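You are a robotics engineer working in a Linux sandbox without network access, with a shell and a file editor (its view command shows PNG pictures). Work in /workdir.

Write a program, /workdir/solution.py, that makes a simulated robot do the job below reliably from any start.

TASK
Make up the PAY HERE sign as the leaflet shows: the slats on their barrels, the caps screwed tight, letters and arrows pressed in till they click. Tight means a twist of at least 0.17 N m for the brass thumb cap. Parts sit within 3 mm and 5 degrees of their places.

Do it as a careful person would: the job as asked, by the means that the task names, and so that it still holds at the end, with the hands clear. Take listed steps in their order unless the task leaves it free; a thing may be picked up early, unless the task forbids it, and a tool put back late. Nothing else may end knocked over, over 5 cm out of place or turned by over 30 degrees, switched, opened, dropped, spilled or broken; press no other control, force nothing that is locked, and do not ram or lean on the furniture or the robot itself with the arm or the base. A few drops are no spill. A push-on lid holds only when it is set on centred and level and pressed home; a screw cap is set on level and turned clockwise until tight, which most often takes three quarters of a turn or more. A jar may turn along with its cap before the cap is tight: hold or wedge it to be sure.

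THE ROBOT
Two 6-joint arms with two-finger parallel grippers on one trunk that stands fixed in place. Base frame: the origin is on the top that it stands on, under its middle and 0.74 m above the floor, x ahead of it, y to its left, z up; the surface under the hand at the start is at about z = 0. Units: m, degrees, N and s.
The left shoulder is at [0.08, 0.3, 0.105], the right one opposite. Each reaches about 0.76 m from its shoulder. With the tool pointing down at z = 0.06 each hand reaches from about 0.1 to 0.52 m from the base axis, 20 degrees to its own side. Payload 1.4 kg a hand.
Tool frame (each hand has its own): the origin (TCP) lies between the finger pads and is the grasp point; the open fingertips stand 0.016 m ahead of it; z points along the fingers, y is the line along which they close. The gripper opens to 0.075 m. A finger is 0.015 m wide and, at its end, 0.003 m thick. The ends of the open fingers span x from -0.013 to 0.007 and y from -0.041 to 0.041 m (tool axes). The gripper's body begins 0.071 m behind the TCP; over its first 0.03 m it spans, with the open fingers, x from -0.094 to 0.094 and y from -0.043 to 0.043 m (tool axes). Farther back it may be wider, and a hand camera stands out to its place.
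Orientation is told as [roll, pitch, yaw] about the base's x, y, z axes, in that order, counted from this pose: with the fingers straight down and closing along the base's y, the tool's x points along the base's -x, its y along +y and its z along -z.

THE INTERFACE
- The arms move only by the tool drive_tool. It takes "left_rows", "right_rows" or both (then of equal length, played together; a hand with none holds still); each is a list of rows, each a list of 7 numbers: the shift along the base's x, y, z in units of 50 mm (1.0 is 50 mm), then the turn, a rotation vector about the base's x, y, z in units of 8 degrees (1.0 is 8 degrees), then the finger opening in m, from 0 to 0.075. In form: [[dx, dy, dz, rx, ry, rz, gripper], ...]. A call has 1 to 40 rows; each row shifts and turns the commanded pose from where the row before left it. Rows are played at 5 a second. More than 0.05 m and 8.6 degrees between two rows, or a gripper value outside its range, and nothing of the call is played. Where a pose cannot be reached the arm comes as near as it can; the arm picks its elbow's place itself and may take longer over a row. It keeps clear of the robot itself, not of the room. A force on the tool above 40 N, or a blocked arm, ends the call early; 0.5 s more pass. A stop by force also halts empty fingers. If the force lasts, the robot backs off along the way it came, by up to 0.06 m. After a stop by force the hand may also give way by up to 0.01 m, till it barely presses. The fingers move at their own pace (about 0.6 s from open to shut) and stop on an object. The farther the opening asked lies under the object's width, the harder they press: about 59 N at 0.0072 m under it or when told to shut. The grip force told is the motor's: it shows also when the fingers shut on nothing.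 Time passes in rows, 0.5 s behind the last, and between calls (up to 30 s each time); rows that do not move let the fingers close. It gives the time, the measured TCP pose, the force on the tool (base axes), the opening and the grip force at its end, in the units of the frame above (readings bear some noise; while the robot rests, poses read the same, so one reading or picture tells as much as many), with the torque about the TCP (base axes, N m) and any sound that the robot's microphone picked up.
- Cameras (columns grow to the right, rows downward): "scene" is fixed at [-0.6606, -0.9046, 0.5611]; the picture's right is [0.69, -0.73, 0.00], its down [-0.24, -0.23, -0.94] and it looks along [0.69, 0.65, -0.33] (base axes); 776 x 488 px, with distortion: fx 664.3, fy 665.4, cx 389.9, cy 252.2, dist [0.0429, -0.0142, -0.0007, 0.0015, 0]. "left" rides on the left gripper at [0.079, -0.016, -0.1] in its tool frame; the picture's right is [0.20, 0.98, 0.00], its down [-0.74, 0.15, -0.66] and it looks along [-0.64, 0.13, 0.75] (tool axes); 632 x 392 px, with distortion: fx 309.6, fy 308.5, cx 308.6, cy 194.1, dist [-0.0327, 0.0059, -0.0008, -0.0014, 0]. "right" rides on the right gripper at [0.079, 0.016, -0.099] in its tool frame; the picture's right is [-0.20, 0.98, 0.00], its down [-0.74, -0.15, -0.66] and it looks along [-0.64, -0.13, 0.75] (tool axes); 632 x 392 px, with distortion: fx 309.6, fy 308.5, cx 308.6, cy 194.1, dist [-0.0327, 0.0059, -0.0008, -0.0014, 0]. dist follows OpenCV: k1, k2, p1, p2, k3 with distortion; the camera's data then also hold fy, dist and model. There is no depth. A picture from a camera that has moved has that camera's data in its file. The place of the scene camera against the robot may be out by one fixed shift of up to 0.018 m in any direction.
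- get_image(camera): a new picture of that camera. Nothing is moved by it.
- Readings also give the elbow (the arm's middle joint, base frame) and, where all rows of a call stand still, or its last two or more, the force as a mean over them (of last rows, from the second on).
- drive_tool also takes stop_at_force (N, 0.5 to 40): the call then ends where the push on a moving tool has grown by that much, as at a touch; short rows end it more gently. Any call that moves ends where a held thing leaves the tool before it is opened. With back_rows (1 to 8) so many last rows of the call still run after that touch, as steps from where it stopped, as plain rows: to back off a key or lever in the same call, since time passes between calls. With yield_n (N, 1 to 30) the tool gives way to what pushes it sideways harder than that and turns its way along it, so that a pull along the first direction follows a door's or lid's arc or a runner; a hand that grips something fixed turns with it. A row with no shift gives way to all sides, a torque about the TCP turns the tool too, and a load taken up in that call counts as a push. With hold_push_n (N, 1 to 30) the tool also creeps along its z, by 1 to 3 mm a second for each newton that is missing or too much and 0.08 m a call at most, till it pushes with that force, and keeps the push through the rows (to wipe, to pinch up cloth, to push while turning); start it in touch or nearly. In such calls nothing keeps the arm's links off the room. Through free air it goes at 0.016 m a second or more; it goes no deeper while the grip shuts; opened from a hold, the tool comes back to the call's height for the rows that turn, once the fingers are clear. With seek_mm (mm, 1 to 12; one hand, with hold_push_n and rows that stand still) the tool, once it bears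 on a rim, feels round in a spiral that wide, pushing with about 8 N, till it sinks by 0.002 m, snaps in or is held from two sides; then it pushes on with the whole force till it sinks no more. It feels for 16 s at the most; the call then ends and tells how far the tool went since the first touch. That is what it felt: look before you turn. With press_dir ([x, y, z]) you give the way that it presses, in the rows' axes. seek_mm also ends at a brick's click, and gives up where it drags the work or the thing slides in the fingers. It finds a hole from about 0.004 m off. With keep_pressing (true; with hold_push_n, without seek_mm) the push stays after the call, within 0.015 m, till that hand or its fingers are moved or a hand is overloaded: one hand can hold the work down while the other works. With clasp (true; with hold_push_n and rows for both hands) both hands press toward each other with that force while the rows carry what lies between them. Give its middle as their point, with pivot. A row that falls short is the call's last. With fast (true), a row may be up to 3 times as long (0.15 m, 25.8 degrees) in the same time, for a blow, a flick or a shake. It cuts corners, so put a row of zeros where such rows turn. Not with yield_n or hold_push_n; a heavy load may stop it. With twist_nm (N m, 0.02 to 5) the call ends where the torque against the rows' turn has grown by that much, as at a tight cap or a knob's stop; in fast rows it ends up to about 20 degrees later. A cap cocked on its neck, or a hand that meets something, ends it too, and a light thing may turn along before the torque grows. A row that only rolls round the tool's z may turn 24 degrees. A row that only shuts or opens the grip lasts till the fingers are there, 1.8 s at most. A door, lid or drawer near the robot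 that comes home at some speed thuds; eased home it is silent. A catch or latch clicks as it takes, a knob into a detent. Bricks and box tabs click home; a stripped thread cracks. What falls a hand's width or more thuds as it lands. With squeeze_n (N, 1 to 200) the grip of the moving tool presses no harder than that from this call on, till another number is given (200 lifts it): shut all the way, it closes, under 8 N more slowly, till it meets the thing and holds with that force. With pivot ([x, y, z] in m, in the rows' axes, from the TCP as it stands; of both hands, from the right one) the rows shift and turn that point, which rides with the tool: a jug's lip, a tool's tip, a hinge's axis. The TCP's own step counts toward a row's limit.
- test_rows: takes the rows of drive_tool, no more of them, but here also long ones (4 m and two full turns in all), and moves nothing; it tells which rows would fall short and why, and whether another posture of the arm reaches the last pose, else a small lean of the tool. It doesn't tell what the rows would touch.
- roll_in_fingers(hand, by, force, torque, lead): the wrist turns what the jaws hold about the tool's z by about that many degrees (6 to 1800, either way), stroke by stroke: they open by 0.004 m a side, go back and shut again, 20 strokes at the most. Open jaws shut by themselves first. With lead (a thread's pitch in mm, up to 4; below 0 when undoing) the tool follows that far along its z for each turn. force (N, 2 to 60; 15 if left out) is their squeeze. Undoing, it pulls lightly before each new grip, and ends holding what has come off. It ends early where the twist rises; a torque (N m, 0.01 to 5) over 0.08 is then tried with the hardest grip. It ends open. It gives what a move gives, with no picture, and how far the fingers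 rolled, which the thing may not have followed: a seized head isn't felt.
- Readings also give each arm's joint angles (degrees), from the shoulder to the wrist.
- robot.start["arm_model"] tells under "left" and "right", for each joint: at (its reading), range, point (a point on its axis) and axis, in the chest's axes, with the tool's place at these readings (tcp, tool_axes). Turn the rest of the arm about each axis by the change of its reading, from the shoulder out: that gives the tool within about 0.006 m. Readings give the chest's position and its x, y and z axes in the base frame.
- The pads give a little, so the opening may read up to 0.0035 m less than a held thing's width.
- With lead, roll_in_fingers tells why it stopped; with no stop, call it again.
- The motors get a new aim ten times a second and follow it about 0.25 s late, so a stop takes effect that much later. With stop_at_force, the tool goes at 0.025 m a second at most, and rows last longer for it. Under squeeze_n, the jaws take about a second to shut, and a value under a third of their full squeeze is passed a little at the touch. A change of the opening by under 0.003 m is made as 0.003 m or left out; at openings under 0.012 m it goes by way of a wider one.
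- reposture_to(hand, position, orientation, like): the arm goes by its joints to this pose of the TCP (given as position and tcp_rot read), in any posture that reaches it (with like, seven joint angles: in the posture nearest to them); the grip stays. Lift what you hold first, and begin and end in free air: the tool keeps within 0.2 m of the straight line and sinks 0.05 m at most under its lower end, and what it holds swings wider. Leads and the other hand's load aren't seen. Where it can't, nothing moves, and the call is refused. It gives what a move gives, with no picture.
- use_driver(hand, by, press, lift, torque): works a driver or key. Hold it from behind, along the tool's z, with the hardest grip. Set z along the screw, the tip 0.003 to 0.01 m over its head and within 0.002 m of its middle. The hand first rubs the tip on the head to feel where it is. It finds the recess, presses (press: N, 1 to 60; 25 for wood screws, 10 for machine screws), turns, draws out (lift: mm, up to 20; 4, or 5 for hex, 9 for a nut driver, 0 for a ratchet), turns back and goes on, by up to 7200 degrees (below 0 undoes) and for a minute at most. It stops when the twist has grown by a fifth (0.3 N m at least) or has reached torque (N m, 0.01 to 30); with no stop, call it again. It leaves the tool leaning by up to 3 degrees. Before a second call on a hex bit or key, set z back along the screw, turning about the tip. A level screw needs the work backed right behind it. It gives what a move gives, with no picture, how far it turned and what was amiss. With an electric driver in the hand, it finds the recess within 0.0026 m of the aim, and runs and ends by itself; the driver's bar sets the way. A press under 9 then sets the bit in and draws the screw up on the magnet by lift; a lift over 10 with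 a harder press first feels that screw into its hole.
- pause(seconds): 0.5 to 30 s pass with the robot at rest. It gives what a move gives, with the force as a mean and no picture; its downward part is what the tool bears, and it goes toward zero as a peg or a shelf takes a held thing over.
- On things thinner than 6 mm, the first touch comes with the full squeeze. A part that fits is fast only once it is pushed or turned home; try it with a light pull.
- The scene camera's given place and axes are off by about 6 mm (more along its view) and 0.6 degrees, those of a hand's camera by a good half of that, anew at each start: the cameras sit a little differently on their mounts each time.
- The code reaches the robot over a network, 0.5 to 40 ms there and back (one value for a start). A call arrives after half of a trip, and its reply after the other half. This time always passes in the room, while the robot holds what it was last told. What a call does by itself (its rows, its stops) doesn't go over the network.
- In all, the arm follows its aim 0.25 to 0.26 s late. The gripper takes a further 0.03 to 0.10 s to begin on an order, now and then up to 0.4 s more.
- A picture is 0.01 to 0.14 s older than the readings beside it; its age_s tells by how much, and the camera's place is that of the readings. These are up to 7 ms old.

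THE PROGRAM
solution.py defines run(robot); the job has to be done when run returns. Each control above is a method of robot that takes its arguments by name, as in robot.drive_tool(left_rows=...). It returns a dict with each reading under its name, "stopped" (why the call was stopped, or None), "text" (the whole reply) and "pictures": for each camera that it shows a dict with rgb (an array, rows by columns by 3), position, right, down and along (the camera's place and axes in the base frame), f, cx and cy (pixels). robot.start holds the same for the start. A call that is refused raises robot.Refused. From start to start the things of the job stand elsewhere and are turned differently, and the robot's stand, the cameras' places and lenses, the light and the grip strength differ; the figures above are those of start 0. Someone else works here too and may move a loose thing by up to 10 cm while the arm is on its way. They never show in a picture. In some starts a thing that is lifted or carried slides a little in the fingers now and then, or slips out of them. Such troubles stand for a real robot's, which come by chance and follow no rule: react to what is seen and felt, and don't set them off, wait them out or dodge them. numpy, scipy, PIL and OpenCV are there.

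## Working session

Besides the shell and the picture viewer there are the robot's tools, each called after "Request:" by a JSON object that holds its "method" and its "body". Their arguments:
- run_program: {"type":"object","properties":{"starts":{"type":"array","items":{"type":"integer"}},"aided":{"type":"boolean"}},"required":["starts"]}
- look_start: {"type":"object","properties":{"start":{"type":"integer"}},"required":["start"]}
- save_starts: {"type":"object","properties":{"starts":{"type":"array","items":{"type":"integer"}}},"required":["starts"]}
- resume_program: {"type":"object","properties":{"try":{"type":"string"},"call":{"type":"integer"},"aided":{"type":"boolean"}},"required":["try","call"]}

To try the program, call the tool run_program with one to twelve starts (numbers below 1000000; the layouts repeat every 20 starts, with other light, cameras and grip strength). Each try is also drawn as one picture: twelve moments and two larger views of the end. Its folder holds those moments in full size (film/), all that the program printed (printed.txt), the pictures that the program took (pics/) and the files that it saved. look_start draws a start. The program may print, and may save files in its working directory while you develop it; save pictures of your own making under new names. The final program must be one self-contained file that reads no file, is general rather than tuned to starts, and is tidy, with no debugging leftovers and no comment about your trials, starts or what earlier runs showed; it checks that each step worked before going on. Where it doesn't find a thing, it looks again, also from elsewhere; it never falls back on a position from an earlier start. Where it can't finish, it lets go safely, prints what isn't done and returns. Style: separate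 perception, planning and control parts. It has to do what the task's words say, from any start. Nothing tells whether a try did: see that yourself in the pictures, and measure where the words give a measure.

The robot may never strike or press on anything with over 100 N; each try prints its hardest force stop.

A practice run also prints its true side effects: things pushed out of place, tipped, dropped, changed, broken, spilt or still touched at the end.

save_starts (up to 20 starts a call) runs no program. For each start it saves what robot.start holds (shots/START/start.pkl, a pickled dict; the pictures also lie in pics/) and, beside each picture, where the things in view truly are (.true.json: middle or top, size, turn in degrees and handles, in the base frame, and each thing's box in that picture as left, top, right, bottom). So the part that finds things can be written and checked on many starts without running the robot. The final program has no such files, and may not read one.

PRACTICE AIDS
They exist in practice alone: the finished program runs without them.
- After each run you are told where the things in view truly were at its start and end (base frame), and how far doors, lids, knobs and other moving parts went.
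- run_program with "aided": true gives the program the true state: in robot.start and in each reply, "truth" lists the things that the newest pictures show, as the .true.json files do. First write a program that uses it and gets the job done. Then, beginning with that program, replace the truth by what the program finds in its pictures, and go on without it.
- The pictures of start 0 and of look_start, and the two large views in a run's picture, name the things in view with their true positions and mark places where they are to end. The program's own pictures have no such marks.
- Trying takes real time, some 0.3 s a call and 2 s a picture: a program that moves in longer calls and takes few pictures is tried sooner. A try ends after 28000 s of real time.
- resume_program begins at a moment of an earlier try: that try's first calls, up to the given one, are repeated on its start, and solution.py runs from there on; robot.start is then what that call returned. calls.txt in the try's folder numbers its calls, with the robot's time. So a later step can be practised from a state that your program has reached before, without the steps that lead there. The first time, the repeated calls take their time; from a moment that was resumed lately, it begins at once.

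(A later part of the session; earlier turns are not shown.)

```bash
cd /workdir && ls && wc -l src/*.py && cat runs/008_start5/log.txt | head -120
```

```text
build.py
dev
mk.py
pics
runs
shots
solution.py
src
start0
tmp
tools_montage.py
  135 src/10_geometry.py
   88 src/20_parts.py
   60 src/30_arm.py
  315 src/40_tracking.py
  119 src/45_estimator.py
  268 src/50_finding.py
  199 src/55_world.py
  213 src/60_planning.py
   98 src/70_arms.py
  139 src/80_skills.py
 1634 total
c52   track plate (1.0, 0.32, 64) sur 8
c52   track plate (1.0, 0.53, 95) sur 14
c52   track plate (1.0, 0.49, 98) sur 3
c52   track plate (1.0, 0.47, 95) sur 20
c52   track plate (0.9, 0.55, 78) sur 6
c52   track plate (1.0, 0.71, 143) sur 2
c52   track plate (1.0, 0.65, 129) sur 6
c52   track plate (1.0, 0.12, 25) sur 1
c52   track plate (1.0, 0.4, 72) sur 24
c52   track plate (0.88, 0.26, 36) sur 14
c52   track plate (0.77, 0.47, 58) sur 6
c52   track plate (0.98, 0.49, 86) sur 4
c52 [('E', 0.96), ('arrow', 0.73), ('H', 0.98), ('Y', 1.0), ('cap', 0.95), ('barrel', 0.85), ('P', 0.99), ('R', 0.99), ('A', 0.99), ('E', 0.97), ('arrow', 0.97), ('cap', 0.99), ('barrel', 0.99), ('barrel', 0.98), ('barrel', 0.95), ('cap', 0.98), ('cap', 0.95)]
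c52 PLAN barrel left 0.77 True tilt 0.00
c54   track plate (0.75, 0.37, 51) sur 18
c54   track oak (1.0, 0.41, 80) sur 22
c54 relocate barrel q 0.84 (0.89, 1.0, 16) [-1.5  0.5  0.1  2.   1.3 -0.2]
c56   track plate (0.73, 0.31, 45) sur 4
c56   track oak (1.0, 0.22, 43) sur 25
c56 relocate barrel q 0.80 (0.84, 1.0, 18) [-0.3  0.4  0.5 -0.5  1.  14.5]
c60 at grasp [-0.4 -1.8 -4.7  0.8  0.2  0. ] F [0.6 0.2 0.1]
c63 gripped 18.50 of 20.00 56.10 [-0.1  0.3  0.  -0.1  0.1 -0.3] F [-0.4 -0.3  0.1]
c65   track plate (0.76, 0.36, 53) sur 19
c65   track oak (1.0, 0.13, 26) sur 12
c65 feel barrel (0.69, 0.62, 17) [ 0.8  0.2  0.8  0.7 -0.1  0. ] w 18.50
c67   track plate (0.96, 0.27, 52) sur 8
c67   track oak (1.0, 0.62, 121) sur 33
c67 feel barrel (0.73, 0.62, 5) [-0.1 -0.   0.1 -0.1 -0.2  0. ] w 18.50
c67 aim [ 1.9  0.1 14.6  0.4 -0.9 -0. ] lag 1.00 lost set()
c71   track plate (0.96, 0.25, 48) sur 7
c71   track oak (1.0, 0.57, 111) sur 14
c71 feel barrel (0.74, 0.61, 0) [ 0.1  0.  -0.1 -0.1 -0.3  0. ] w 18.50
c71 aim [ 0.2  0.9 -0.7  0.1  0.2 -0.1] lag 0.06 lost set()
c75   track plate (0.96, 0.25, 48) sur 7
c75   track oak (1.0, 0.58, 113) sur 12
c75 feel barrel (0.72, 0.61, 0) [-0.1 -0.   0.  -0.1  0.3 -0. ] w 18.50
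c75 aim [ 0.2  1.3  0.6 -0.1 -0.  -0. ] lag -1.00 lost set()
c79   track plate (0.98, 0.25, 49) sur 5
c79   track oak (1.0, 0.59, 115) sur 11
c79 feel barrel (0.73, 0.62, 0) [-0.1  0.   0.2  0.1 -0.   0. ] w 18.50
c79 aim [-0.5  0.1  0.2 -0.1 -0.2 -0.2] lag 0.73 lost set()
c83 down 38.00 [ 1.5  0.1 40.   0.2 -0.2  0.1] F [ 0.3 -0.7  0.1] None 
c84 down 32.00 [ 1.3 -0.3 39.   0.  -0.1 -0. ] F [1.9 0.6 6.4] None 
c85   track plate (1.0, 0.24, 49) sur 11
c85   track oak (1.0, 0.57, 111) sur 9
c88   track plate (1.0, 0.35, 70) sur 5
c88   track oak (1.0, 0.77, 151) sur 8
c88 PLAN barrel left 0.95 True tilt 0.00
c90   track plate (0.98, 0.3, 41) sur 6
c90 relocate barrel q 0.86 (0.89, 1.0, 9) [ 0.3 -0.7  0.2  0.8  0.8 -3.6]
c92   track plate (1.0, 0.21, 29) sur 3
c92 relocate barrel q 0.76 (0.84, 1.0, 24) [ -0.1  -0.4   0.7  -0.8   0.2 -11. ]
c96 at grasp [ 0.  -1.9 -4.9  0.6  0.1 -0. ] F [-0.7  0.  -0.1]
c98 gripped 18.50 of 20.00 56.20 [-0.   0.1  0.8 -0.1  0.   0. ] F [-0.4  0.3  0.4]
c100   track plate (0.97, 0.23, 31) sur 25
c100 feel barrel (0.69, 0.62, 18) [0.8 0.3 1.5 0.2 0.7 0. ] w 18.50
c100 route left 1 1 spare -2.74
c102   track plate (0.93, 0.47, 78) sur 15
c102   track walnut (0.89, 0.21, 33) sur 38
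c102 feel barrel (0.57, 0.63, 3) [ 0.1  0.2 -0.1  0.5 -0.6  0. ] w 18.50
c102 aim [-0.1 -2.  13.4  0.3 -1.1 -0. ] lag -1.00 lost set()
c106   track plate (0.96, 0.45, 78) sur 11
c106   track walnut (1.0, 0.16, 28) sur 22
c106 feel barrel (0.73, 0.63, 18) [ 0.   0.  -0.1  0.   0.3  0. ] w 18.50
c106 aim [ 0.3  1.4  0.1 -0.   0.3  0.1] lag -0.70 lost set()
c110   track plate (0.96, 0.46, 79) sur 7
c110   track walnut (0.89, 0.2, 32) sur 20
c110 feel barrel (0.69, 0.63, 10) [ 0.2  0.  -0.1  0.1 -0.2  0. ] w 18.50
c110 aim [-0.  -0.4  0.1  0.1 -0.4 -0.1] lag 0.56 lost set()
c111 down 38.00 [ 0.3 -0.7 40.4  0.1 -0.4  0. ] F [ 0.3 -1.1  0.4] None 
c112 down 32.00 [ 1.2  0.6 33.  -0.3 -0.1 -0. ] F [ 0.5 -1.1 -0.3] None 
c113 down 20.00 [ 1.2 -0.1 27.7 -0.4 -0.4 -0. ] F [ 2.3 -2.7  6.3] None 
c114   track plate (0.99, 0.41, 73) sur 6
c117   track plate (0.96, 0.67, 115) sur 3
c117   track oak (1.0, 0.13, 26) sur 17
c117 PLAN barrel left 0.81 True tilt 0.00
c119   track plate (0.75, 0.37, 44) sur 11
c119   track oak (0.98, 0.24, 47) sur 26
c119 relocate barrel q 0.86 (0.88, 1.0, 3) [ 1.8 -1.3  0.1  0.6  0.4 -0.3]
c121   track plate (0.72, 0.34, 39) sur 7
c121   track oak (0.98, 0.24, 46) sur 10
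c121 relocate barrel q 0.82 (0.89, 1.0, 13) [ 0.3 -0.2  0.2 -0.2  0.5 -8.8]
c125 at grasp [-0.9 -1.4 -5.5  0.6 -0.1 -0.2] F [ 1.2 -0.2  1. ]
c128 gripped 18.20 of 20.00 55.70 [-0.5  0.5  1.6 -0.2  0.2  0.2] F [-1.4  0.9  0.5]
c130   track plate (0.74, 0.34, 40) sur 6
c130   track oak (0.98, 0.23, 44) sur 7
c130 feel barrel (0.7, 0.57, 18) [ 0.4  0.3  1.5  0.5 -0.1  0. ] w 18.20
c132   track plate (0.93, 0.37, 55) sur 22
c132   track oak (0.98, 0.53, 80) sur 48
c132 feel barrel (0.53, 0.58, 16) [-0.7 -0.1  1.1 -1.5 -0.3  0. ] w 18.20
c132 aim [-0.2  0.9 14.1  0.7  1.   0.1] lag 1.00 lost set()
c136   track plate (0.91, 0.36, 53) sur 20
c136   track oak (1.0, 0.46, 73) sur 33
c136 feel barrel (0.63, 0.58, 15) [-0.7  0.   0.7 -0.1  1.6 -0. ] w 18.20
c136 aim [-1.   0.3 -1.6 -1.7  0.6 -0. ] lag -0.59 lost set()
c139   track plate (0.92, 0.38, 56) sur 16
c139   track oak (0.99, 0.52, 81) sur 31
c139 feel barrel (0.73, 0.58, 4) [-0.5  0.3  0.5  0.6  0.2 -0. ] w 18.20
c139 aim [-0.7  0.6 -0.4 -0.1 -0.5 -0. ] lag -1.00 lost set()
c143   track plate (0.92, 0.38, 55) sur 19
c143   track oak (0.98, 0.51, 80) sur 22
c143 feel barrel (0.67, 0.56, 15) [ 0.5  0.2  0.7  0.5  0.1 -0. ] w 17.50
c143 aim [-0.9 -1.1 -0.7  0.  -0.3 -0.1] lag -1.00 lost set()
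c147 down 38.00 [ 1.2 -0.1 38.7 -0.1  0.1  0.2] F [0.5 0.  0.6] None 
c148 down 32.00 [ 1.   0.3 37.6  0.2  0.   0.2] F [2.5 0.4 5.8] None 
c149   track plate (0.92, 0.37, 54) sur 22
c149   track oak (0.98, 0.52, 83) sur 23
c152   track plate (0.92, 0.52, 76) sur 14
c152   track oak (1.0, 0.8, 121) sur 26
c152 PLAN barrel right 0.77 True tilt 0.00
c155 relocate barrel q 0.80 (0.84, 1.0, 12) [  1.4  -1.4   0.1  -0.1   1.  -13.3]
c157 relocate barrel q 0.82 (0.85, 1.0, 13) [-0.   0.4  0.1 -0.1 -0.1 14.2]
c161 at grasp [ 0.   0.4 -3.6 -0.4  0.  -0. ] F [ 0.2 -0.2  0.7]
c163 gripped 18.50 of 20.00 56.00 [ 0.1  0.1  0.3 -0.1 -0.  -0. ] F [-1.2 -0.7 -0.4]
c165 feel barrel (0.67, 0.6, 6) [-0.4 -0.4 -0.1 -0.5 -0.1 -0. ] w 18.50
c167   track plate (0.97, 0.38, 58) sur 12
c167   track walnut (0.95, 0.48, 78) sur 18
c167 feel barrel (0.92, 0.6, 11) [-0.1  0.1  0.1  0.7 -0.3  0. ] w 18.50
c167 aim [-1.4 -1.8 10.9 -0.7  0.1  0.6] lag 1.00 lost set()
c171   track plate (0.94, 0.34, 51) sur 8
```

```bash
cd /workdir && cat src/00* src/10_geometry.py src/20_parts.py src/30_arm.py
```

```text
import functools
import itertools
from dataclasses import dataclass, replace

import cv2
import numpy as np
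from scipy.spatial import cKDTree
from scipy.spatial.transform import Rotation

# =====================================================================
# Geometry
# =====================================================================

MM = 0.001
DEG = np.pi / 180
DOWN = np.diag([-1.0, 1.0, -1.0])   # tool axes with the fingers straight down


def rx(a):
    c, s = np.cos(a), np.sin(a)
    return np.array([[1, 0, 0], [0, c, -s], [0, s, c]])


def ry(a):
    c, s = np.cos(a), np.sin(a)
    return np.array([[c, 0, s], [0, 1, 0], [-s, 0, c]])


def rz(a):
    c, s = np.cos(a), np.sin(a)
    return np.array([[c, -s, 0], [s, c, 0], [0, 0, 1]])


def pose(rotation=None, position=(0, 0, 0)):
    T = np.eye(4)
    if rotation is not None:
        T[:3, :3] = rotation
    T[:3, 3] = position
    return T


def flat(x, y, z, yaw=0.0):
    return pose(rz(yaw), (x, y, z))


def inv(T):
    return pose(T[:3, :3].T, -T[:3, :3].T @ T[:3, 3])


def apply(T, points):
    return np.asarray(points) @ T[:3, :3].T + T[:3, 3]


def moved(T, shift):
    return pose(T[:3, :3], T[:3, 3] + shift)


def raised(T, height):
    return moved(T, (0, 0, height))


def turn(vector):
    return cv2.Rodrigues(np.asarray(vector, float))[0]


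def turn_vector(rotation):
    return Rotation.from_matrix(rotation).as_rotvec()


def step(v):
    """The pose change for a 6-vector of shift and rotation."""
    return pose(turn(v[3:]), v[:3])


def difference(A, B):
    """The 6-vector that leads from pose A to pose B, in A's axes."""
    T = inv(A) @ B
    return np.r_[T[:3, 3], turn_vector(T[:3, :3])]


def blend(A, B, share):
    return A @ step(difference(A, B) * share)


def skew(v):
    return np.array([[0, -v[2], v[1]], [v[2], 0, -v[0]], [-v[1], v[0], 0]])


def adjoint(T):
    """Carries a small pose change from T's own axes to those T is given in."""
    A = np.zeros((6, 6))
    A[:3, :3] = A[3:, 3:] = T[:3, :3]
    A[:3, 3:] = skew(T[:3, 3]) @ T[:3, :3]
    return A


def norm(v):
    return np.linalg.norm(v, axis=-1)


def wrap(angle):
    return (angle + np.pi) % (2 * np.pi) - np.pi


def yaw_of(T):
    return np.arctan2(T[1, 0] - T[0, 1], T[0, 0] + T[1, 1])


def tilt_of(T):
    return np.arccos(np.clip(T[2, 2], -1, 1))


def gap(A, B):
    """The level distance between two poses."""
    return float(np.hypot(*(A[:2, 3] - B[:2, 3])))


def spread(shift, height, tilt, yaw):
    """Standard deviations of a pose, from millimetres and degrees."""
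    return np.array([shift * MM, shift * MM, height * MM, tilt * DEG, tilt * DEG, yaw * DEG])


def circle(radius, count, centre=(0, 0)):
    a = np.arange(count) * 2 * np.pi / count
    return np.c_[np.cos(a), np.sin(a)] * radius + centre


def rectangle(length, width):
    return np.array([(-1, -1), (1, -1), (1, 1), (-1, 1)]) * (length / 2, width / 2)


def at_height(points, z):
    return np.c_[points, np.full(len(points), z)]


# =====================================================================
# The parts and the plan of the sign (the leaflet)
#
# Every part has its origin in the middle of its top face, with x to the
# right and y to the top of the finished sign.
# =====================================================================

PLATE_SIZE = (0.330, 0.170, 0.018)
SLAT_SIZE = (0.300, 0.056, 0.012)
STUD_X, STUD_Y, STUD_LENGTH, STUD_RADIUS = 0.136, 0.038, 0.040, 0.0038
BARREL_RADIUS, BARREL_HEIGHT, BORE_RADIUS = 0.010, 0.020, 0.0044
CAP_RADIUS, CAP_HEIGHT = 0.0125, 0.0145
LETTER_BODY, PEG_LENGTH, PEG_HOLE_RADIUS, END_HOLE_RADIUS = 0.012, 0.008, 0.0023, 0.0043
PEGBOARD_HEIGHT, BOX_HEIGHT, LEAFLET_WIDTH, LEAFLET_LEAN = 0.012, 0.08, 0.42, 15 * DEG
LETTER_PITCH = 0.048
SLAT_TOP = BARREL_HEIGHT + SLAT_SIZE[2]   # above the plate
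ROWS = {"oak": ("arrow", "P", "A", "Y", "arrow"), "walnut": ("H", "E", "R", "E")}
ROW_Y = {"oak": STUD_Y, "walnut": -STUD_Y}
STUDS = [(x, y) for y in (STUD_Y, -STUD_Y) for x in (-STUD_X, STUD_X)]

# Outlines in mm, anticlockwise round the material; then the two pegs.
OUTLINES = {
    "arrow": [[(0, -22), (17.1, -1.4), (6.2, -1.4), (6.2, 22), (-6.2, 22), (-6.2, -1.4), (-17.1, -1.4)]],
    "P": [[(-16, -22), (-5.6, -22), (-5.6, -5.3), (2, -5.3), (7.3, -4.4), (11.9, -1.6), (15, 3), (16, 8.4),
           (15, 13.7), (11.9, 18.3), (7.3, 21.1), (2, 22), (-16, 22)],
          [(-5.6, 3.7), (-5.6, 13), (2, 13), (5.3, 11.7), (6.6, 8.4), (5.3, 5), (2, 3.7)]],
    "A": [[(-19.2, -22), (-8.4, -22), (-6, -13.3), (6, -13.3), (8.4, -22), (19.2, -22), (5.8, 22), (-5.8, 22)],
          [(-3.5, -5.3), (0, 6.1), (3.5, -5.3)]],
    "Y": [[(-5.15, -22), (5.15, -22), (5.15, -3.1), (18.55, 22), (7.4, 22), (0, 8.9), (-7.4, 22), (-18.55, 22),
           (-5.15, -3.1)]],
    "H": [[(-16.3, -22), (-5.9, -22), (-5.9, -4.5), (5.9, -4.5), (5.9, -22), (16.3, -22), (16.3, 22), (5.9, 22),
           (5.9, 4.5), (-5.9, 4.5), (-5.9, 22), (-16.3, 22)]],
    "E": [[(-14.4, -22), (14.4, -22), (14.4, -13), (-4, -13), (-4, -4.5), (11.4, -4.5), (11.4, 4.5), (-4, 4.5),
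           (-4, 13), (14.4, 13), (14.4, 22), (-14.4, 22)]],
    "R": [[(-16.8, -22), (-6.4, -22), (-6.4, -5), (-2.6, -5), (5.4, -22), (16.8, -22), (7.7, -3.3), (11.6, -0.8),
           (14.4, 3.3), (15.4, 8.5), (14.4, 13.7), (11.3, 18.3), (6.7, 21.1), (1.4, 22), (-16.8, 22)],
          [(-6.4, 4), (-6.4, 13), (1.4, 13), (4.7, 11.7), (6, 8.5), (4.7, 5.3), (1.4, 4)]],
}
PEGS = {
    "arrow": [(0, 15), (0, -10)], "P": [(1.1, 17.5), (-10.9, -16)], "A": [(0, 14), (12, -16)],
    "Y": [(9.6, 16), (0, -16)], "H": [(-11, 15), (11, -15)], "E": [(6.8, 17.5), (-9.2, -16)],
    "R": [(-11.5, 16), (8.7, -16.4)],
}
OUTLINES = {kind: [np.array(ring) * MM for ring in rings] for kind, rings in OUTLINES.items()}
PEGS = {kind: np.array(pegs) * MM for kind, pegs in PEGS.items()}
LETTERS = tuple(OUTLINES)
BRASS = ("barrel", "cap")
SLATS = tuple(ROWS)
LEAN = {"A": 15 * DEG, "Y": 16 * DEG}   # these two tip over their pegs on a bare top
HEIGHT = {"plate": PLATE_SIZE[2], "barrel": BARREL_HEIGHT, "cap": CAP_HEIGHT,
          **dict.fromkeys(SLATS, SLAT_SIZE[2]), **dict.fromkeys(LETTERS, LETTER_BODY + PEG_LENGTH)}
NEEDED = {"barrel": 4, "cap": 4, "oak": 1, "walnut": 1,
          **{kind: sum(row.count(kind) for row in ROWS.values()) for kind in LETTERS}}


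def letter_x(slat, index):
    return (index - (len(ROWS[slat]) - 1) / 2) * LETTER_PITCH


def peg_holes(slat):
    return np.vstack([PEGS[kind] + (letter_x(slat, i), 0) for i, kind in enumerate(ROWS[slat])])


def footprint(kind):
    if kind in LETTERS:
        return OUTLINES[kind][0]
    if kind in BRASS:
        return circle(BARREL_RADIUS if kind == "barrel" else CAP_RADIUS, 16)
    return rectangle(*(PLATE_SIZE if kind == "plate" else SLAT_SIZE)[:2])


def corners(kind):
    """Points whose hull holds the part's body."""
    depth = LETTER_BODY if kind in LETTERS else HEIGHT[kind]
    return np.vstack([at_height(footprint(kind), 0), at_height(footprint(kind), -depth)])


def resting(kind, x, y, yaw, floor=0.0):
    """The pose in which a part comes to rest on a level top."""
    T = flat(x, y, floor + HEIGHT[kind], yaw)
    if kind not in LEAN:
        return T
    high, low = at_height(PEGS[kind], -HEIGHT[kind])
    axis = (low - high) / norm(low - high)
    hinge = pose(None, high + np.cross(axis, (0, 0, 1)) * 0.002)
    return T @ hinge @ pose(turn(axis * LEAN[kind])) @ inv(hinge)


# =====================================================================
# The robot's model
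# =====================================================================

SIDE = {"left": 1, "right": -1}
HANDS = tuple(SIDE)
OTHER = {"left": "right", "right": "left"}
BASE = {hand: np.array([0.06, 0.3 * side, 0.105]) for hand, side in SIDE.items()}
SHOULDER_OUT, UPPER_ARM, FOREARM, WRIST_LINK, ELBOW_BEND = 0.02, 0.26403, 0.25225, 0.074, 13.76 * DEG
TOOL = pose(np.array([[0, 0, 1], [0, 1, 0], [-1, 0, 0]]), (0.1663, 0, -0.044))
JOINT_AXIS = (2, 1, 1, 1, 2, 0)
JOINT_LOW = np.array([-145, -88, 12, -88, -88, -118]) * DEG
JOINT_HIGH = np.array([145, 118, 175, 88, 88, 118]) * DEG
MAX_OPENING = 0.075
FINGERTIP = 0.016
CAMERA_MOUNT = {
    hand: pose(Rotation.from_matrix(np.array([[0.2030 * s, 0.9792, 0], [-0.7387, 0.1531 * s, -0.6564],
                                              [-0.6427, 0.1333 * s, 0.7544]]).T).as_matrix(),
               (0.079, -0.0164 * s, -0.099))
    for hand, s in SIDE.items()}

# The edges of the finger on the +y side, from its tip up, with y counted from its pad.
FINGER_OUTER = np.array([(6.5, 2.0, 15.8), (7.4, 6.45, -13.0), (7.9, 22.4, -52.6), (7.9, 23.5, -66)]) * MM
FINGER_FRONT = np.array([(5.2, -0.3, 15.1), (4.4, 0.1, -5.6), (5.1, 3.3, -62.1)]) * MM
FINGER_BACK = np.array([(-5.6, 0, 15.7), (-16.5, -0.2, 3.0), (-63.5, 2.7, -50.6)]) * MM


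def joint_frames(hand, q):
    """The frames of the six joints and, last, the tool's."""
    links = (pose(rz(q[0]), BASE[hand]), pose(ry(q[1] - np.pi / 2), (SHOULDER_OUT, 0, 0)),
             pose(ry(q[2] - ELBOW_BEND), (UPPER_ARM, 0, 0)), pose(ry(q[3] + ELBOW_BEND), (FOREARM, 0, 0)),
             pose(rz(q[4]), (WRIST_LINK, 0, 0)), pose(rx(q[5])), TOOL)
    return list(itertools.accumulate(links, np.matmul))


def forward(hand, q):
    return joint_frames(hand, q)[-1]


def inverse(hand, T):
    """The joint angles for a tool pose or an array of them; NaN beyond the arm's length."""
    flange = T @ inv(TOOL)
    x, y, z = np.moveaxis(flange[..., :3, 3] - BASE[hand], -1, 0)
    swing = np.arctan2(y, x)
    c, s = np.cos(swing)[..., None], np.sin(swing)[..., None]
    out, across = c * flange[..., 0, :3] + s * flange[..., 1, :3], c * flange[..., 1, :3] - s * flange[..., 0, :3]
    sway = np.arcsin(np.clip(across[..., 0], -1, 1))
    pitch = np.arctan2(-flange[..., 2, 0], out[..., 0])
    roll = np.arctan2(-across[..., 2], across[..., 1])
    r, z = np.hypot(x, y) - SHOULDER_OUT - WRIST_LINK * np.cos(pitch), z + WRIST_LINK * np.sin(pitch)
    cosine = (r * r + z * z - UPPER_ARM ** 2 - FOREARM ** 2) / (2 * UPPER_ARM * FOREARM)
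    elbow = np.arccos(np.where(np.abs(cosine) <= 1, cosine, np.nan))
    rise = np.arctan2(z, r) + np.arctan2(FOREARM * np.sin(elbow), UPPER_ARM + FOREARM * cosine)
    return np.stack([swing, np.pi / 2 - rise, elbow + ELBOW_BEND, pitch + rise - elbow - ELBOW_BEND, sway, roll], -1)


def finger_points(points, side, opening):
    return (np.asarray(points) + (0, opening / 2, 0)) * (1, side, 1)

cat: 'src/00*': No such file or directory
```

```bash
cd /workdir && cat src/40_tracking.py src/45_estimator.py
```

```text
# =====================================================================
# Perception: pictures, and fitting a model's edges to them
# =====================================================================

# Colour mixes that grow as an edge is crossed from the inside out; ANY takes every change.
RED_FALLS, RED_RISES, BLUE_FALLS = (-1, 0, 0), (1, 0, 0), (0, 0, -1)
REDNESS_FALLS, YELLOW_FALLS, LIGHT_RISES, ANY = (-0.7, 0.7, 0), (-0.5, -0.2, 0.7), (0.33, 0.33, 0.33), (0, 0, 0)
HIDDEN = 9.0


@dataclass
class Edges:
    """Points on a model's edges, with the edge's direction, its outside and its colour change."""
    points: np.ndarray
    along: np.ndarray
    outward: np.ndarray
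    mix: np.ndarray

    def __len__(self):
        return len(self.points)

    def __getitem__(self, keep):
        return Edges(self.points[keep], self.along[keep], self.outward[keep], self.mix[keep])

    def mixed(self, mix):
        return Edges(self.points, self.along, self.outward, np.broadcast_to(mix, self.points.shape))

    def facing(self, eye):
        """Which points have their side face turned to the eye."""
        sight = eye - self.points
        return np.sum(sight * self.outward, axis=1) / norm(sight)

    @staticmethod
    def join(parts):
        return Edges(*(np.vstack([getattr(p, name) for p in parts]) for name in ("points", "along", "outward", "mix")))


def line_edges(start, end, outward, spacing, mix, margin=0.0012):
    length = norm(end - start)
    margin = min(margin, length / 2)
    count = max(1, int((length - 2 * margin) / spacing + 1))
    along = (end - start) / length
    points = start + along * (margin + (np.arange(count)[:, None] + 0.5) / count * (length - 2 * margin))
    return Edges(points, *(np.tile(v, (count, 1)).astype(float) for v in (along, outward, mix)))


def ring_edges(ring, z, spacing, mix, margin=0.0012):
    ring = at_height(ring, z)
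    return Edges.join([line_edges(a, b, np.cross(b - a, (0, 0, 1)) / norm(b - a), spacing, mix, margin)
                       for a, b in zip(ring, np.roll(ring, -1, axis=0))])


def circle_edges(centre, z, radius, count, mix):
    outward = at_height(circle(1.0, count), 0)
    return Edges(outward * radius + (*centre, z), np.cross((0, 0, 1), outward), outward, np.tile(mix, (count, 1)))


def cylinder_sides(centre, top, bottom, radius, eye, mix):
    sight = eye[:2] - centre
    spread_angle = np.arccos(min(1.0, radius / max(norm(sight), 1e-6)))
    sides = []
    for sign in (-1, 1):
        outward = rz(np.arctan2(sight[1], sight[0]) + sign * spread_angle)[:, 0]
        sides.append(line_edges(outward * radius + (*centre, top), outward * radius + (*centre, bottom),
                                outward, 0.002, mix))
    return Edges.join(sides)


LETTER_EDGES = {kind: Edges.join([ring_edges(ring, 0, 0.0022, BLUE_FALLS) for ring in rings])
                for kind, rings in OUTLINES.items()}
SLAT_RIM = ring_edges(footprint("oak"), 0, 0.008, ANY, 0.003)
SLAT_HOLES = {slat: Edges.join([circle_edges(c, 0, PEG_HOLE_RADIUS, 8, RED_RISES) for c in peg_holes(slat)]
                               + [circle_edges((x, 0), 0, END_HOLE_RADIUS, 14, RED_RISES) for x in (-STUD_X, STUD_X)])
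              for slat in SLATS}
PLATE_RIM = ring_edges(footprint("plate"), 0, 0.008, RED_RISES, 0.003)
TOP_MARKS = [np.array([(-5.3, 71.8), (5.3, 71.8), (0, 82.8)]) * MM + (x, 0) for x in (-0.0196, 0.0196)]
PLATE_MARKS = Edges.join([ring_edges(mark, 0, 0.002, RED_FALLS, 0.002) for mark in TOP_MARKS])


def model_edges(kind, eye):
    """The edges of a part that show from the point eye, given in the part's axes."""
    if kind == "arrow":
        rim = LETTER_EDGES[kind]
        facing = rim.facing(eye)
        foot = Edges(rim.points - (0, 0, LETTER_BODY), rim.along, rim.outward, rim.mix)
        return Edges.join([rim[facing < -0.02].mixed(REDNESS_FALLS), rim[facing > 0.15].mixed(RED_FALLS),
                           foot[facing > 0.15].mixed(REDNESS_FALLS)])
    if kind in LETTERS:
        return LETTER_EDGES[kind]
    if kind in BRASS:
        radius, bevel = (BARREL_RADIUS, 0) if kind == "barrel" else (CAP_RADIUS, 0.0006)
        rim = circle_edges((0, 0), -bevel, radius - bevel / 2, 36, YELLOW_FALLS)
        foot = circle_edges((0, 0), bevel / 2 - HEIGHT[kind], radius, 36, YELLOW_FALLS)
        parts = [rim[rim.facing(eye) < 0], foot[foot.facing(eye) > 0.05],
                 cylinder_sides(np.zeros(2), -bevel, -HEIGHT[kind], radius, eye, YELLOW_FALLS)]
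        if kind == "barrel":
            parts += [circle_edges((0, 0), 0, BORE_RADIUS, 20, RED_RISES), rim[rim.facing(eye) > 0.15].mixed(RED_FALLS)]
        return Edges.join(parts)
    if kind in SLATS:
        facing = SLAT_RIM.facing(eye)
        against_top = YELLOW_FALLS if kind == "oak" else ANY
        return Edges.join([SLAT_HOLES[kind], SLAT_RIM[facing < -0.01].mixed(against_top),
                           SLAT_RIM[facing > 0.45].mixed(RED_FALLS)])
    facing = PLATE_RIM.facing(eye)
    studs = [circle_edges(c, STUD_LENGTH, STUD_RADIUS - 0.0009, 12, BLUE_FALLS) for c in STUDS]
    return Edges.join([PLATE_RIM[facing < -0.01], PLATE_RIM[facing > 0.45].mixed((0, -1, 0)), PLATE_MARKS] + studs)


def finger_edges(eye, opening):
    """The outline of both fingers, in the tool's axes."""
    parts = []
    for side in (-1, 1):
        outer = finger_points(FINGER_OUTER, side, opening)
        pad_shows = (eye[1] - side * opening / 2) * side < 0
        inner = finger_points(FINGER_BACK if pad_shows else FINGER_FRONT, side, opening)
        parts += [line_edges(a, b, (0, side, 0), 0.002, LIGHT_RISES, 0.002) for a, b in zip(outer[:2], outer[1:3])]
        if opening > 0.008:
            parts += [line_edges(a, b, (0, -side, 0), 0.003, LIGHT_RISES, 0.003) for a, b in zip(inner, inner[1:])]
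        tip = finger_points([(FINGER_OUTER[0] + FINGER_FRONT[0]) / 2] * 3, side, opening)
        parts.append(Edges(tip, *(np.tile(v, (3, 1)) for v in ((0, 1.0, 0), (0, 0, 1.0), LIGHT_RISES))))
    edges = Edges.join(parts)
    return edges[edges.points[:, 2] > -0.045]


class View:
    """A hand camera's picture, with the arm's readings at that moment."""

    def __init__(self, hand, picture, opening, lag=0.0):
        self.hand, self.opening, self.lag = hand, opening, lag
        self.rgb = np.asarray(picture["rgb"], np.uint8)
        self.focal = np.array([picture["f"], picture.get("fy", picture["f"])])
        self.centre = np.array([picture["cx"], picture["cy"]])
        self.dist = np.array(picture.get("dist", np.zeros(5)), float)
        axes = Rotation.from_matrix(np.c_[picture["right"], picture["down"], picture["along"]]).as_matrix()
        self.camera = pose(axes, picture["position"])   # as read; replaced by the estimate
        self.q = inverse(hand, self.camera @ inv(CAMERA_MOUNT[hand]))
        self.mount = CAMERA_MOUNT[hand]
        self.white = np.full(3, 150.0, np.float32)   # the table's colour

    def colours(self, blur):
        """The picture with the table's colour as 1."""
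        return cv2.GaussianBlur(self.rgb / self.white, (0, 0), blur)

    @functools.lru_cache(maxsize=2)
    def slopes(self):
        smooth = self.colours(0.8) * 150
        return [cv2.Sobel(smooth, cv2.CV_32F, 1 - k, k, scale=1 / 8) for k in (0, 1)]

    @property
    def tool(self):
        return self.camera @ inv(self.mount)

    def project(self, points):
        """Pixels for points in the camera's axes; those far outside the picture stay outside."""
        depth = np.maximum(points[..., 2], 0.005)
        x, y = points[..., 0] / depth, points[..., 1] / depth
        k1, k2, p1, p2 = self.dist[:4]
        r2 = np.minimum(x * x + y * y, 3.0)
        radial = 1 + k1 * r2 + k2 * r2 * r2
        xc, yc = np.clip(x, -2, 2), np.clip(y, -2, 2)
        u = x * radial + 2 * p1 * xc * yc + p2 * (r2 + 2 * xc * xc)
        v = y * radial + p1 * (r2 + 2 * yc * yc) + 2 * p2 * xc * yc
        return np.stack([u, v], axis=-1) * self.focal + self.centre

    def pixels(self, points):
        return self.project(apply(inv(self.camera), points))

    def ground(self, pixels, z):
        """The points at the height z that lie behind these pixels."""
        K = np.array([[self.focal[0], 0, self.centre[0]], [0, self.focal[1], self.centre[1]], [0, 0, 1]])
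        plane = cv2.undistortPoints(np.asarray(pixels, float).reshape(-1, 1, 2), K, self.dist)[:, 0]
        rays = at_height(plane, 1) @ self.camera[:3, :3].T
        return self.camera[:3, 3] + rays * ((z - self.camera[2, 3]) / np.minimum(rays[:, 2], -0.05))[:, None]

    @staticmethod
    def sample(image, pixels, method=cv2.INTER_LINEAR, outside=0.0):
        """The image's values at an array of pixels."""
        grid = pixels.reshape(-1, 2).astype(np.float32)
        count = len(grid)
        grid = np.vstack([grid, np.zeros((1024 - count % 1024, 2), np.float32)]).reshape(-1, 1024, 2)
        values = cv2.remap(image, grid, None, method, borderValue=outside)
        return values.reshape(-1, *image.shape[2:])[:count].reshape(pixels.shape[:-1] + image.shape[2:])

    def shows(self, cover, inside):
        """Which of these points, given in the camera's axes, nothing hides."""
        height = inside @ self.camera[2, :3] + self.camera[2, 3]
        over = self.sample(cover, self.project(inside), cv2.INTER_NEAREST, HIDDEN)
        return (over < height + 0.002) & (inside[..., 2] > 0.02)

    def change(self, pixels, normals, mix):
        """How fast the colour mix grows along the normals."""
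        slope = sum(self.sample(image, pixels) * normals[..., k:k + 1] for k, image in enumerate(self.slopes()))
        return np.where(np.any(mix, axis=-1), np.sum(slope * mix, axis=-1), 0.5 * norm(slope))

    def blot(self, cover, inside, height, grow):
        if inside[:, 2].min() > 0.01:
            hull = cv2.convexHull(np.clip(self.project(inside), -3000, 3000).round().astype(np.int32))
            cv2.fillConvexPoly(cover, hull, height)
            cv2.polylines(cover, [hull], True, height, 2 * grow + 1)

    def cover(self, bodies=(), grow=3):
        """For each pixel, the height of what stands in front: the gripper or one of these clouds of points."""
        cover = np.full(self.rgb.shape[:2], HIDDEN, np.float32)
        cover[3:-3, 3:-3] = -1
        for body in sorted(bodies, key=lambda points: points[:, 2].max()):
            self.blot(cover, apply(inv(self.camera), body), float(body[:, 2].max()), grow)
        cover[:3] = cover[-3:] = cover[:, :3] = cover[:, -3:] = HIDDEN
        tip = np.vstack([FINGER_OUTER[:2], FINGER_FRONT[:2], FINGER_BACK[:2]])
        root = np.vstack([FINGER_OUTER[1:], FINGER_FRONT[1:], FINGER_BACK[1:]])
        half = max(0.048, self.opening / 2 + 0.026)
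        rack = [(x, y, z) for x in (0.0, 0.009) for y in (-half, half) for z in (-0.060, -0.09)]
        for piece in [finger_points(piece, side, self.opening) for piece in (tip, root) for side in (-1, 1)] + [rack]:
            self.blot(cover, apply(inv(self.mount), piece), HIDDEN, grow)
        return cover

    def trace(self, edges, X):
        """The pixels of a model's edges and their outward normals, for its pose X in the camera."""
        pixels = self.project(apply(X, edges.points))
        along = self.project(apply(X, edges.points + edges.along * 1e-4)) - pixels
        outward = self.project(apply(X, edges.points + edges.outward * 1e-4)) - pixels
        normals = along[:, ::-1] * (1, -1) / np.maximum(norm(along), 1e-9)[:, None]
        return pixels, normals * np.where(np.sum(normals * outward, axis=1) < 0, -1, 1)[:, None]


@dataclass
class Fit:
    """A model's pose in the camera; the picture alone says weight @ change + misfit = 0."""
    X: np.ndarray
    weight: np.ndarray
    misfit: np.ndarray
    found: float      # share of the visible edge points that were met
    shown: float      # share of the edge points that are visible
    count: int
    scatter: float    # pixels
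    strain: float     # how much picture and prior disagree


def edge_search(view, pixels, normals, mix, reach):
    """Offsets along the normals to the nearest clear edges, and their strengths."""
    offsets = np.arange(-reach - 0.5, reach + 0.6, 0.5)
    lines = pixels[:, None] + normals[:, None] * offsets[:, None]
    aside = normals[:, None, ::-1] * (1, -1)
    slope = sum(view.change(lines + k * aside, normals[:, None], mix[:, None]) for k in (-1, 0, 1)) / 3
    before, here, after = slope[:, :-2], slope[:, 1:-1], slope[:, 2:]
    merit = np.where((here >= before) & (here > after), np.sqrt(np.maximum(here, 0)), 0)
    best = np.argmax(merit * np.exp(-0.5 * (offsets[1:-1] / reach) ** 2), axis=1)
    rows = np.arange(len(best))
    last = len(offsets) - 1
    low, peak, high = (slope[rows, np.clip(best + k, 0, last)] for k in (-1, 1, 3))
    fine = np.clip(0.5 * (low - high) / np.minimum(low - 2 * peak + high, -1e-6), -0.5, 0.5)
    return offsets[best + 1] + fine, merit[rows, best] ** 2


def fit_edges(view, edges_from, start, sigma, cover, reaches=(6, 3, 2, 1.5), prior=None):
    """Fits a model to the picture from the pose start; prior and sigma say what is known without it."""
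    X, prior = start, start if prior is None else prior
    belief = np.diag(1 / sigma) if np.ndim(sigma) == 1 else np.linalg.cholesky(np.linalg.inv(sigma)).T
    belief = np.block([[belief, np.zeros((6, 1))], [np.zeros((1, 6)), 1 / 0.2]])
    for reach in reaches:
        edges = edges_from(inv(X)[:3, 3])
        pixels, normals = view.trace(edges, X)
        seen = view.shows(cover, apply(X, edges.points))
        if seen.sum() < 10:
            return None
        edges, pixels, normals = edges[seen], pixels[seen], normals[seen]
        offset, strength = edge_search(view, pixels, normals, edges.mix, reach)
        clear = np.clip((strength - 0.8) / 2.5, 0, 1)
        target = pixels + normals * offset[:, None]
        noise = 0.25 * np.sqrt(max(1.0, clear.sum() / 40))
        bloom = 0.0
        for width in (reach, max(0.5 * reach, 0.9), max(0.35 * reach, 0.8)):
            inside = apply(X, edges.points)
            residual = np.sum(normals * (view.project(inside) - target), axis=1) + bloom
            pull = normals * view.focal / inside[:, 2:]
            pull = np.c_[pull, -np.sum(pull * inside[:, :2], axis=1) / inside[:, 2]] @ X[:3, :3]
            w = np.sqrt(clear) * np.clip(1 - (residual / (1.5 * width)) ** 2, 0, 1) / noise
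            J = np.c_[pull, np.cross(edges.points, pull), np.ones(len(w))] * w[:, None]
            off = np.r_[difference(prior, X), bloom]
            change = -np.linalg.solve(J.T @ J + belief.T @ belief, J.T @ (residual * w) + belief.T @ belief @ off)
            X, bloom = X @ step(change[:6]), bloom + change[6]
    residual = residual + (J @ change) / np.maximum(w, 1e-9)
    rows = np.vstack([np.c_[J[:, 6], J[:, :6], residual * w], np.r_[belief[6, 6], np.zeros(6), belief[6, 6] * bloom]])
    reduced = np.linalg.qr(rows, mode="r")[1:7, 1:]
    met = (clear > 0.2) & (np.abs(residual) < 0.9)
    scatter = float(np.sqrt(np.mean(residual[met] ** 2))) if met.any() else 9.0
    strain = float(np.sum(reduced[:, 6] ** 2) + np.sum((belief[:6, :6] @ difference(prior, X)) ** 2))
    return Fit(X, reduced[:, :6], reduced[:, 6], float(met.mean()), float(seen.mean()), int(met.sum()), scatter, strain)


def best_match(view, edges_from, candidates, cover, soft=5.0):
    """The candidate pose (in the camera) whose edges meet the picture's best, and its score from 0 to 1."""
    candidates = np.asarray(candidates)
    edges = edges_from(inv(candidates[len(candidates) // 2])[:3, 3])
    edges = edges[::max(1, len(edges) // 70)]
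    turns, shifts = candidates[:, :3, :3].transpose(0, 2, 1), candidates[:, None, :3, 3]
    pixels, along, outward = (view.project(p @ turns + shifts) for p in (
        edges.points, edges.points + edges.along * 1e-4, edges.points + edges.outward * 1e-4))
    normals = (along - pixels)[..., ::-1] * (1, -1)
    normals /= np.maximum(norm(normals), 1e-9)[..., None]
    normals *= np.sign(np.sum(normals * (outward - pixels), axis=-1))[..., None]
    seen = view.shows(cover, edges.points @ turns + shifts)
    merit = np.clip(np.tanh(view.change(pixels, normals, edges.mix) / soft), -0.3, 1)
    score = np.sum(merit * seen, axis=1) / np.maximum(seen.sum(axis=1), max(8, 0.7 * seen.sum(axis=1).max()))
    return candidates[np.argmax(score)], float(score.max())


def jiggled(T, shift, pace, yaws=(0.0,)):
    """Poses on a grid round T, shifted in its own plane and turned about its own z."""
    steps = np.arange(-round(shift / pace), round(shift / pace) + 1) * pace
    turned = np.array([T @ pose(rz(yaw)) for yaw in yaws])
    poses = np.repeat(turned[None], len(steps) ** 2, axis=0)
    poses[:, :, :3, 3] += (np.array(list(itertools.product(steps, steps))) @ T[:3, :2].T)[:, None]
    return poses.reshape(-1, 4, 4)


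# =====================================================================
# Perception: where the hands, the plate and the slats truly are
#
# The readings come from the motors and are off by some degrees. A Kalman
# filter learns each arm's errors from pictures of the plate and the slats.
# =====================================================================

OFFSETS, PLAY, SAG, MOUNT, STAND, DRIFT = slice(0, 6), 6, slice(7, 10), slice(10, 16), slice(16, 22), slice(22, 28)
ARM_SPREAD = np.r_[np.array([0.6, 0.7, 0.5, 2.5, 1.5, 2.2, 0.06, 0.2, 0.1, 0.3]) * DEG, spread(1.8, 3.6, 0.35, 0.35),
                   np.array([10, 3, 2.5]) * MM, np.array([0.4, 1.0, 0.1]) * DEG, spread(0.5, 0.5, 0.15, 0.15)]
USUAL_PLAY = 0.12 * DEG
LANDMARKS = ("plate",) + SLATS


class Estimator:
    def __init__(self):
        size = len(ARM_SPREAD)
        self.errors = {hand: np.zeros(size) for hand in HANDS}
        self.poses = {}
        self.place = {hand: slice(i * size, (i + 1) * size) for i, hand in enumerate(HANDS)}
        self.place.update({name: slice(2 * size + 6 * i, 2 * size + 6 * i + 6) for i, name in enumerate(LANDMARKS)})
        self.P = np.diag(np.r_[ARM_SPREAD, ARM_SPREAD, np.zeros(6 * len(LANDMARKS))] ** 2)
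        self.last_q = {}

    @staticmethod
    def _joint_errors(q, lag, errors):
        forearm = np.sin(q[1] + q[2] - ELBOW_BEND)
        load = np.array([np.sin(q[1]), forearm - 1, np.sin(q[1] + q[2] + q[3])])
        return errors[OFFSETS] + np.r_[-(USUAL_PLAY + errors[PLAY]) * lag, errors[SAG] * load, 0, 0]

    @staticmethod
    def _stand(hand, errors):
        return pose(None, BASE[hand]) @ step(errors[STAND]) @ pose(None, -BASE[hand])

    def tool(self, hand, q, lag, errors=None):
        """The true pose of the tool at the joint readings q."""
        errors = self.errors[hand] if errors is None else errors
        return self._stand(hand, errors) @ forward(hand, q + self._joint_errors(q, lag, errors)) @ step(errors[DRIFT])

    def joints(self, hand, T, lag=0.0):
        """The joint readings at which the tool truly has the pose T, or an array of poses."""
        errors = self.errors[hand]
        q = inverse(hand, inv(self._stand(hand, errors)) @ T @ inv(step(errors[DRIFT])))
        return q - (errors[OFFSETS] if q.ndim > 1 else self._joint_errors(q - errors[OFFSETS], lag, errors))

    def mount(self, hand, errors=None):
        return CAMERA_MOUNT[hand] @ step((self.errors[hand] if errors is None else errors)[MOUNT])

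    def camera(self, view, errors=None):
        return self.tool(view.hand, view.q, view.lag, errors) @ self.mount(view.hand, errors)

    def refresh(self, view):
        view.camera, view.mount = self.camera(view), self.mount(view.hand)

    def admit(self, view):
        """Takes up a new picture: what the model leaves unexplained fades with the way gone."""
        way = norm(view.q - self.last_q.get(view.hand, view.q))
        self.last_q[view.hand] = view.q
        kept = 0.85 * np.exp(-way / (25 * DEG))
        drift = np.arange(len(self.P))[self.place[view.hand]][DRIFT]
        self.errors[view.hand][DRIFT] *= kept
        self.P[drift] *= kept
        self.P[:, drift] *= kept
        self.P[drift, drift] += (1 - kept ** 2) * ARM_SPREAD[DRIFT] ** 2
        self.refresh(view)

    def put(self, name, T, sigma):
        """Sets a landmark anew."""
        self.poses[name] = T
        self.P[self.place[name]] = self.P[:, self.place[name]] = 0
        self.loosen(name, sigma)

    def loosen(self, name, sigma):
        self.P[self.place[name], self.place[name]] += np.diag(sigma ** 2)

    def _predict(self, view, name):
        """A landmark's pose in the camera (the fingers', for name None) and its derivative by the state."""
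        H = np.zeros((6, len(self.P)))
        arm = H[:, self.place[view.hand]]
        if name is None:
            X = inv(self.mount(view.hand))
            arm[:, MOUNT] = -adjoint(inv(X))
            return X, H
        camera = self.camera(view)
        X = inv(camera) @ self.poses[name]
        for k, nudge in enumerate(np.eye(len(ARM_SPREAD)) * 1e-6):
            D = inv(camera) @ self.camera(view, self.errors[view.hand] + nudge)
            arm[:, k] = np.array([*D[:3, 3], D[2, 1], D[0, 2], D[1, 0]]) / 1e-6
        H = -adjoint(inv(X)) @ H
        H[:, self.place[name]] = np.eye(6)
        return X, H

    def expect(self, view, name):
        """The expected pose in the camera, with its covariance."""
        X, H = self._predict(view, name)
        return X, H @ self.P @ H.T + np.eye(6) * 1e-10

    def surprise(self, view, name, fit):
        X, covariance = self.expect(view, name)
        miss = fit.weight @ difference(fit.X, X) + fit.misfit
        return float(miss @ np.linalg.solve(fit.weight @ covariance @ fit.weight.T + np.eye(6), miss))

    def observe(self, view, name, fit):
        taken = np.zeros(len(self.P))
        for _ in range(2):
            X, H = self._predict(view, name)
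            H = fit.weight @ H
            gain = self.P @ H.T @ np.linalg.inv(H @ self.P @ H.T + np.eye(6))
            change = gain @ (H @ taken - fit.weight @ difference(fit.X, X) - fit.misfit) - taken
            taken += change
            for hand in HANDS:
                self.errors[hand] += change[self.place[hand]]
            for mark in self.poses:
                self.poses[mark] = self.poses[mark] @ step(change[self.place[mark]])
        rest = np.eye(len(self.P)) - gain @ H
        self.P = rest @ self.P @ rest.T + gain @ gain.T
        self.refresh(view)
```

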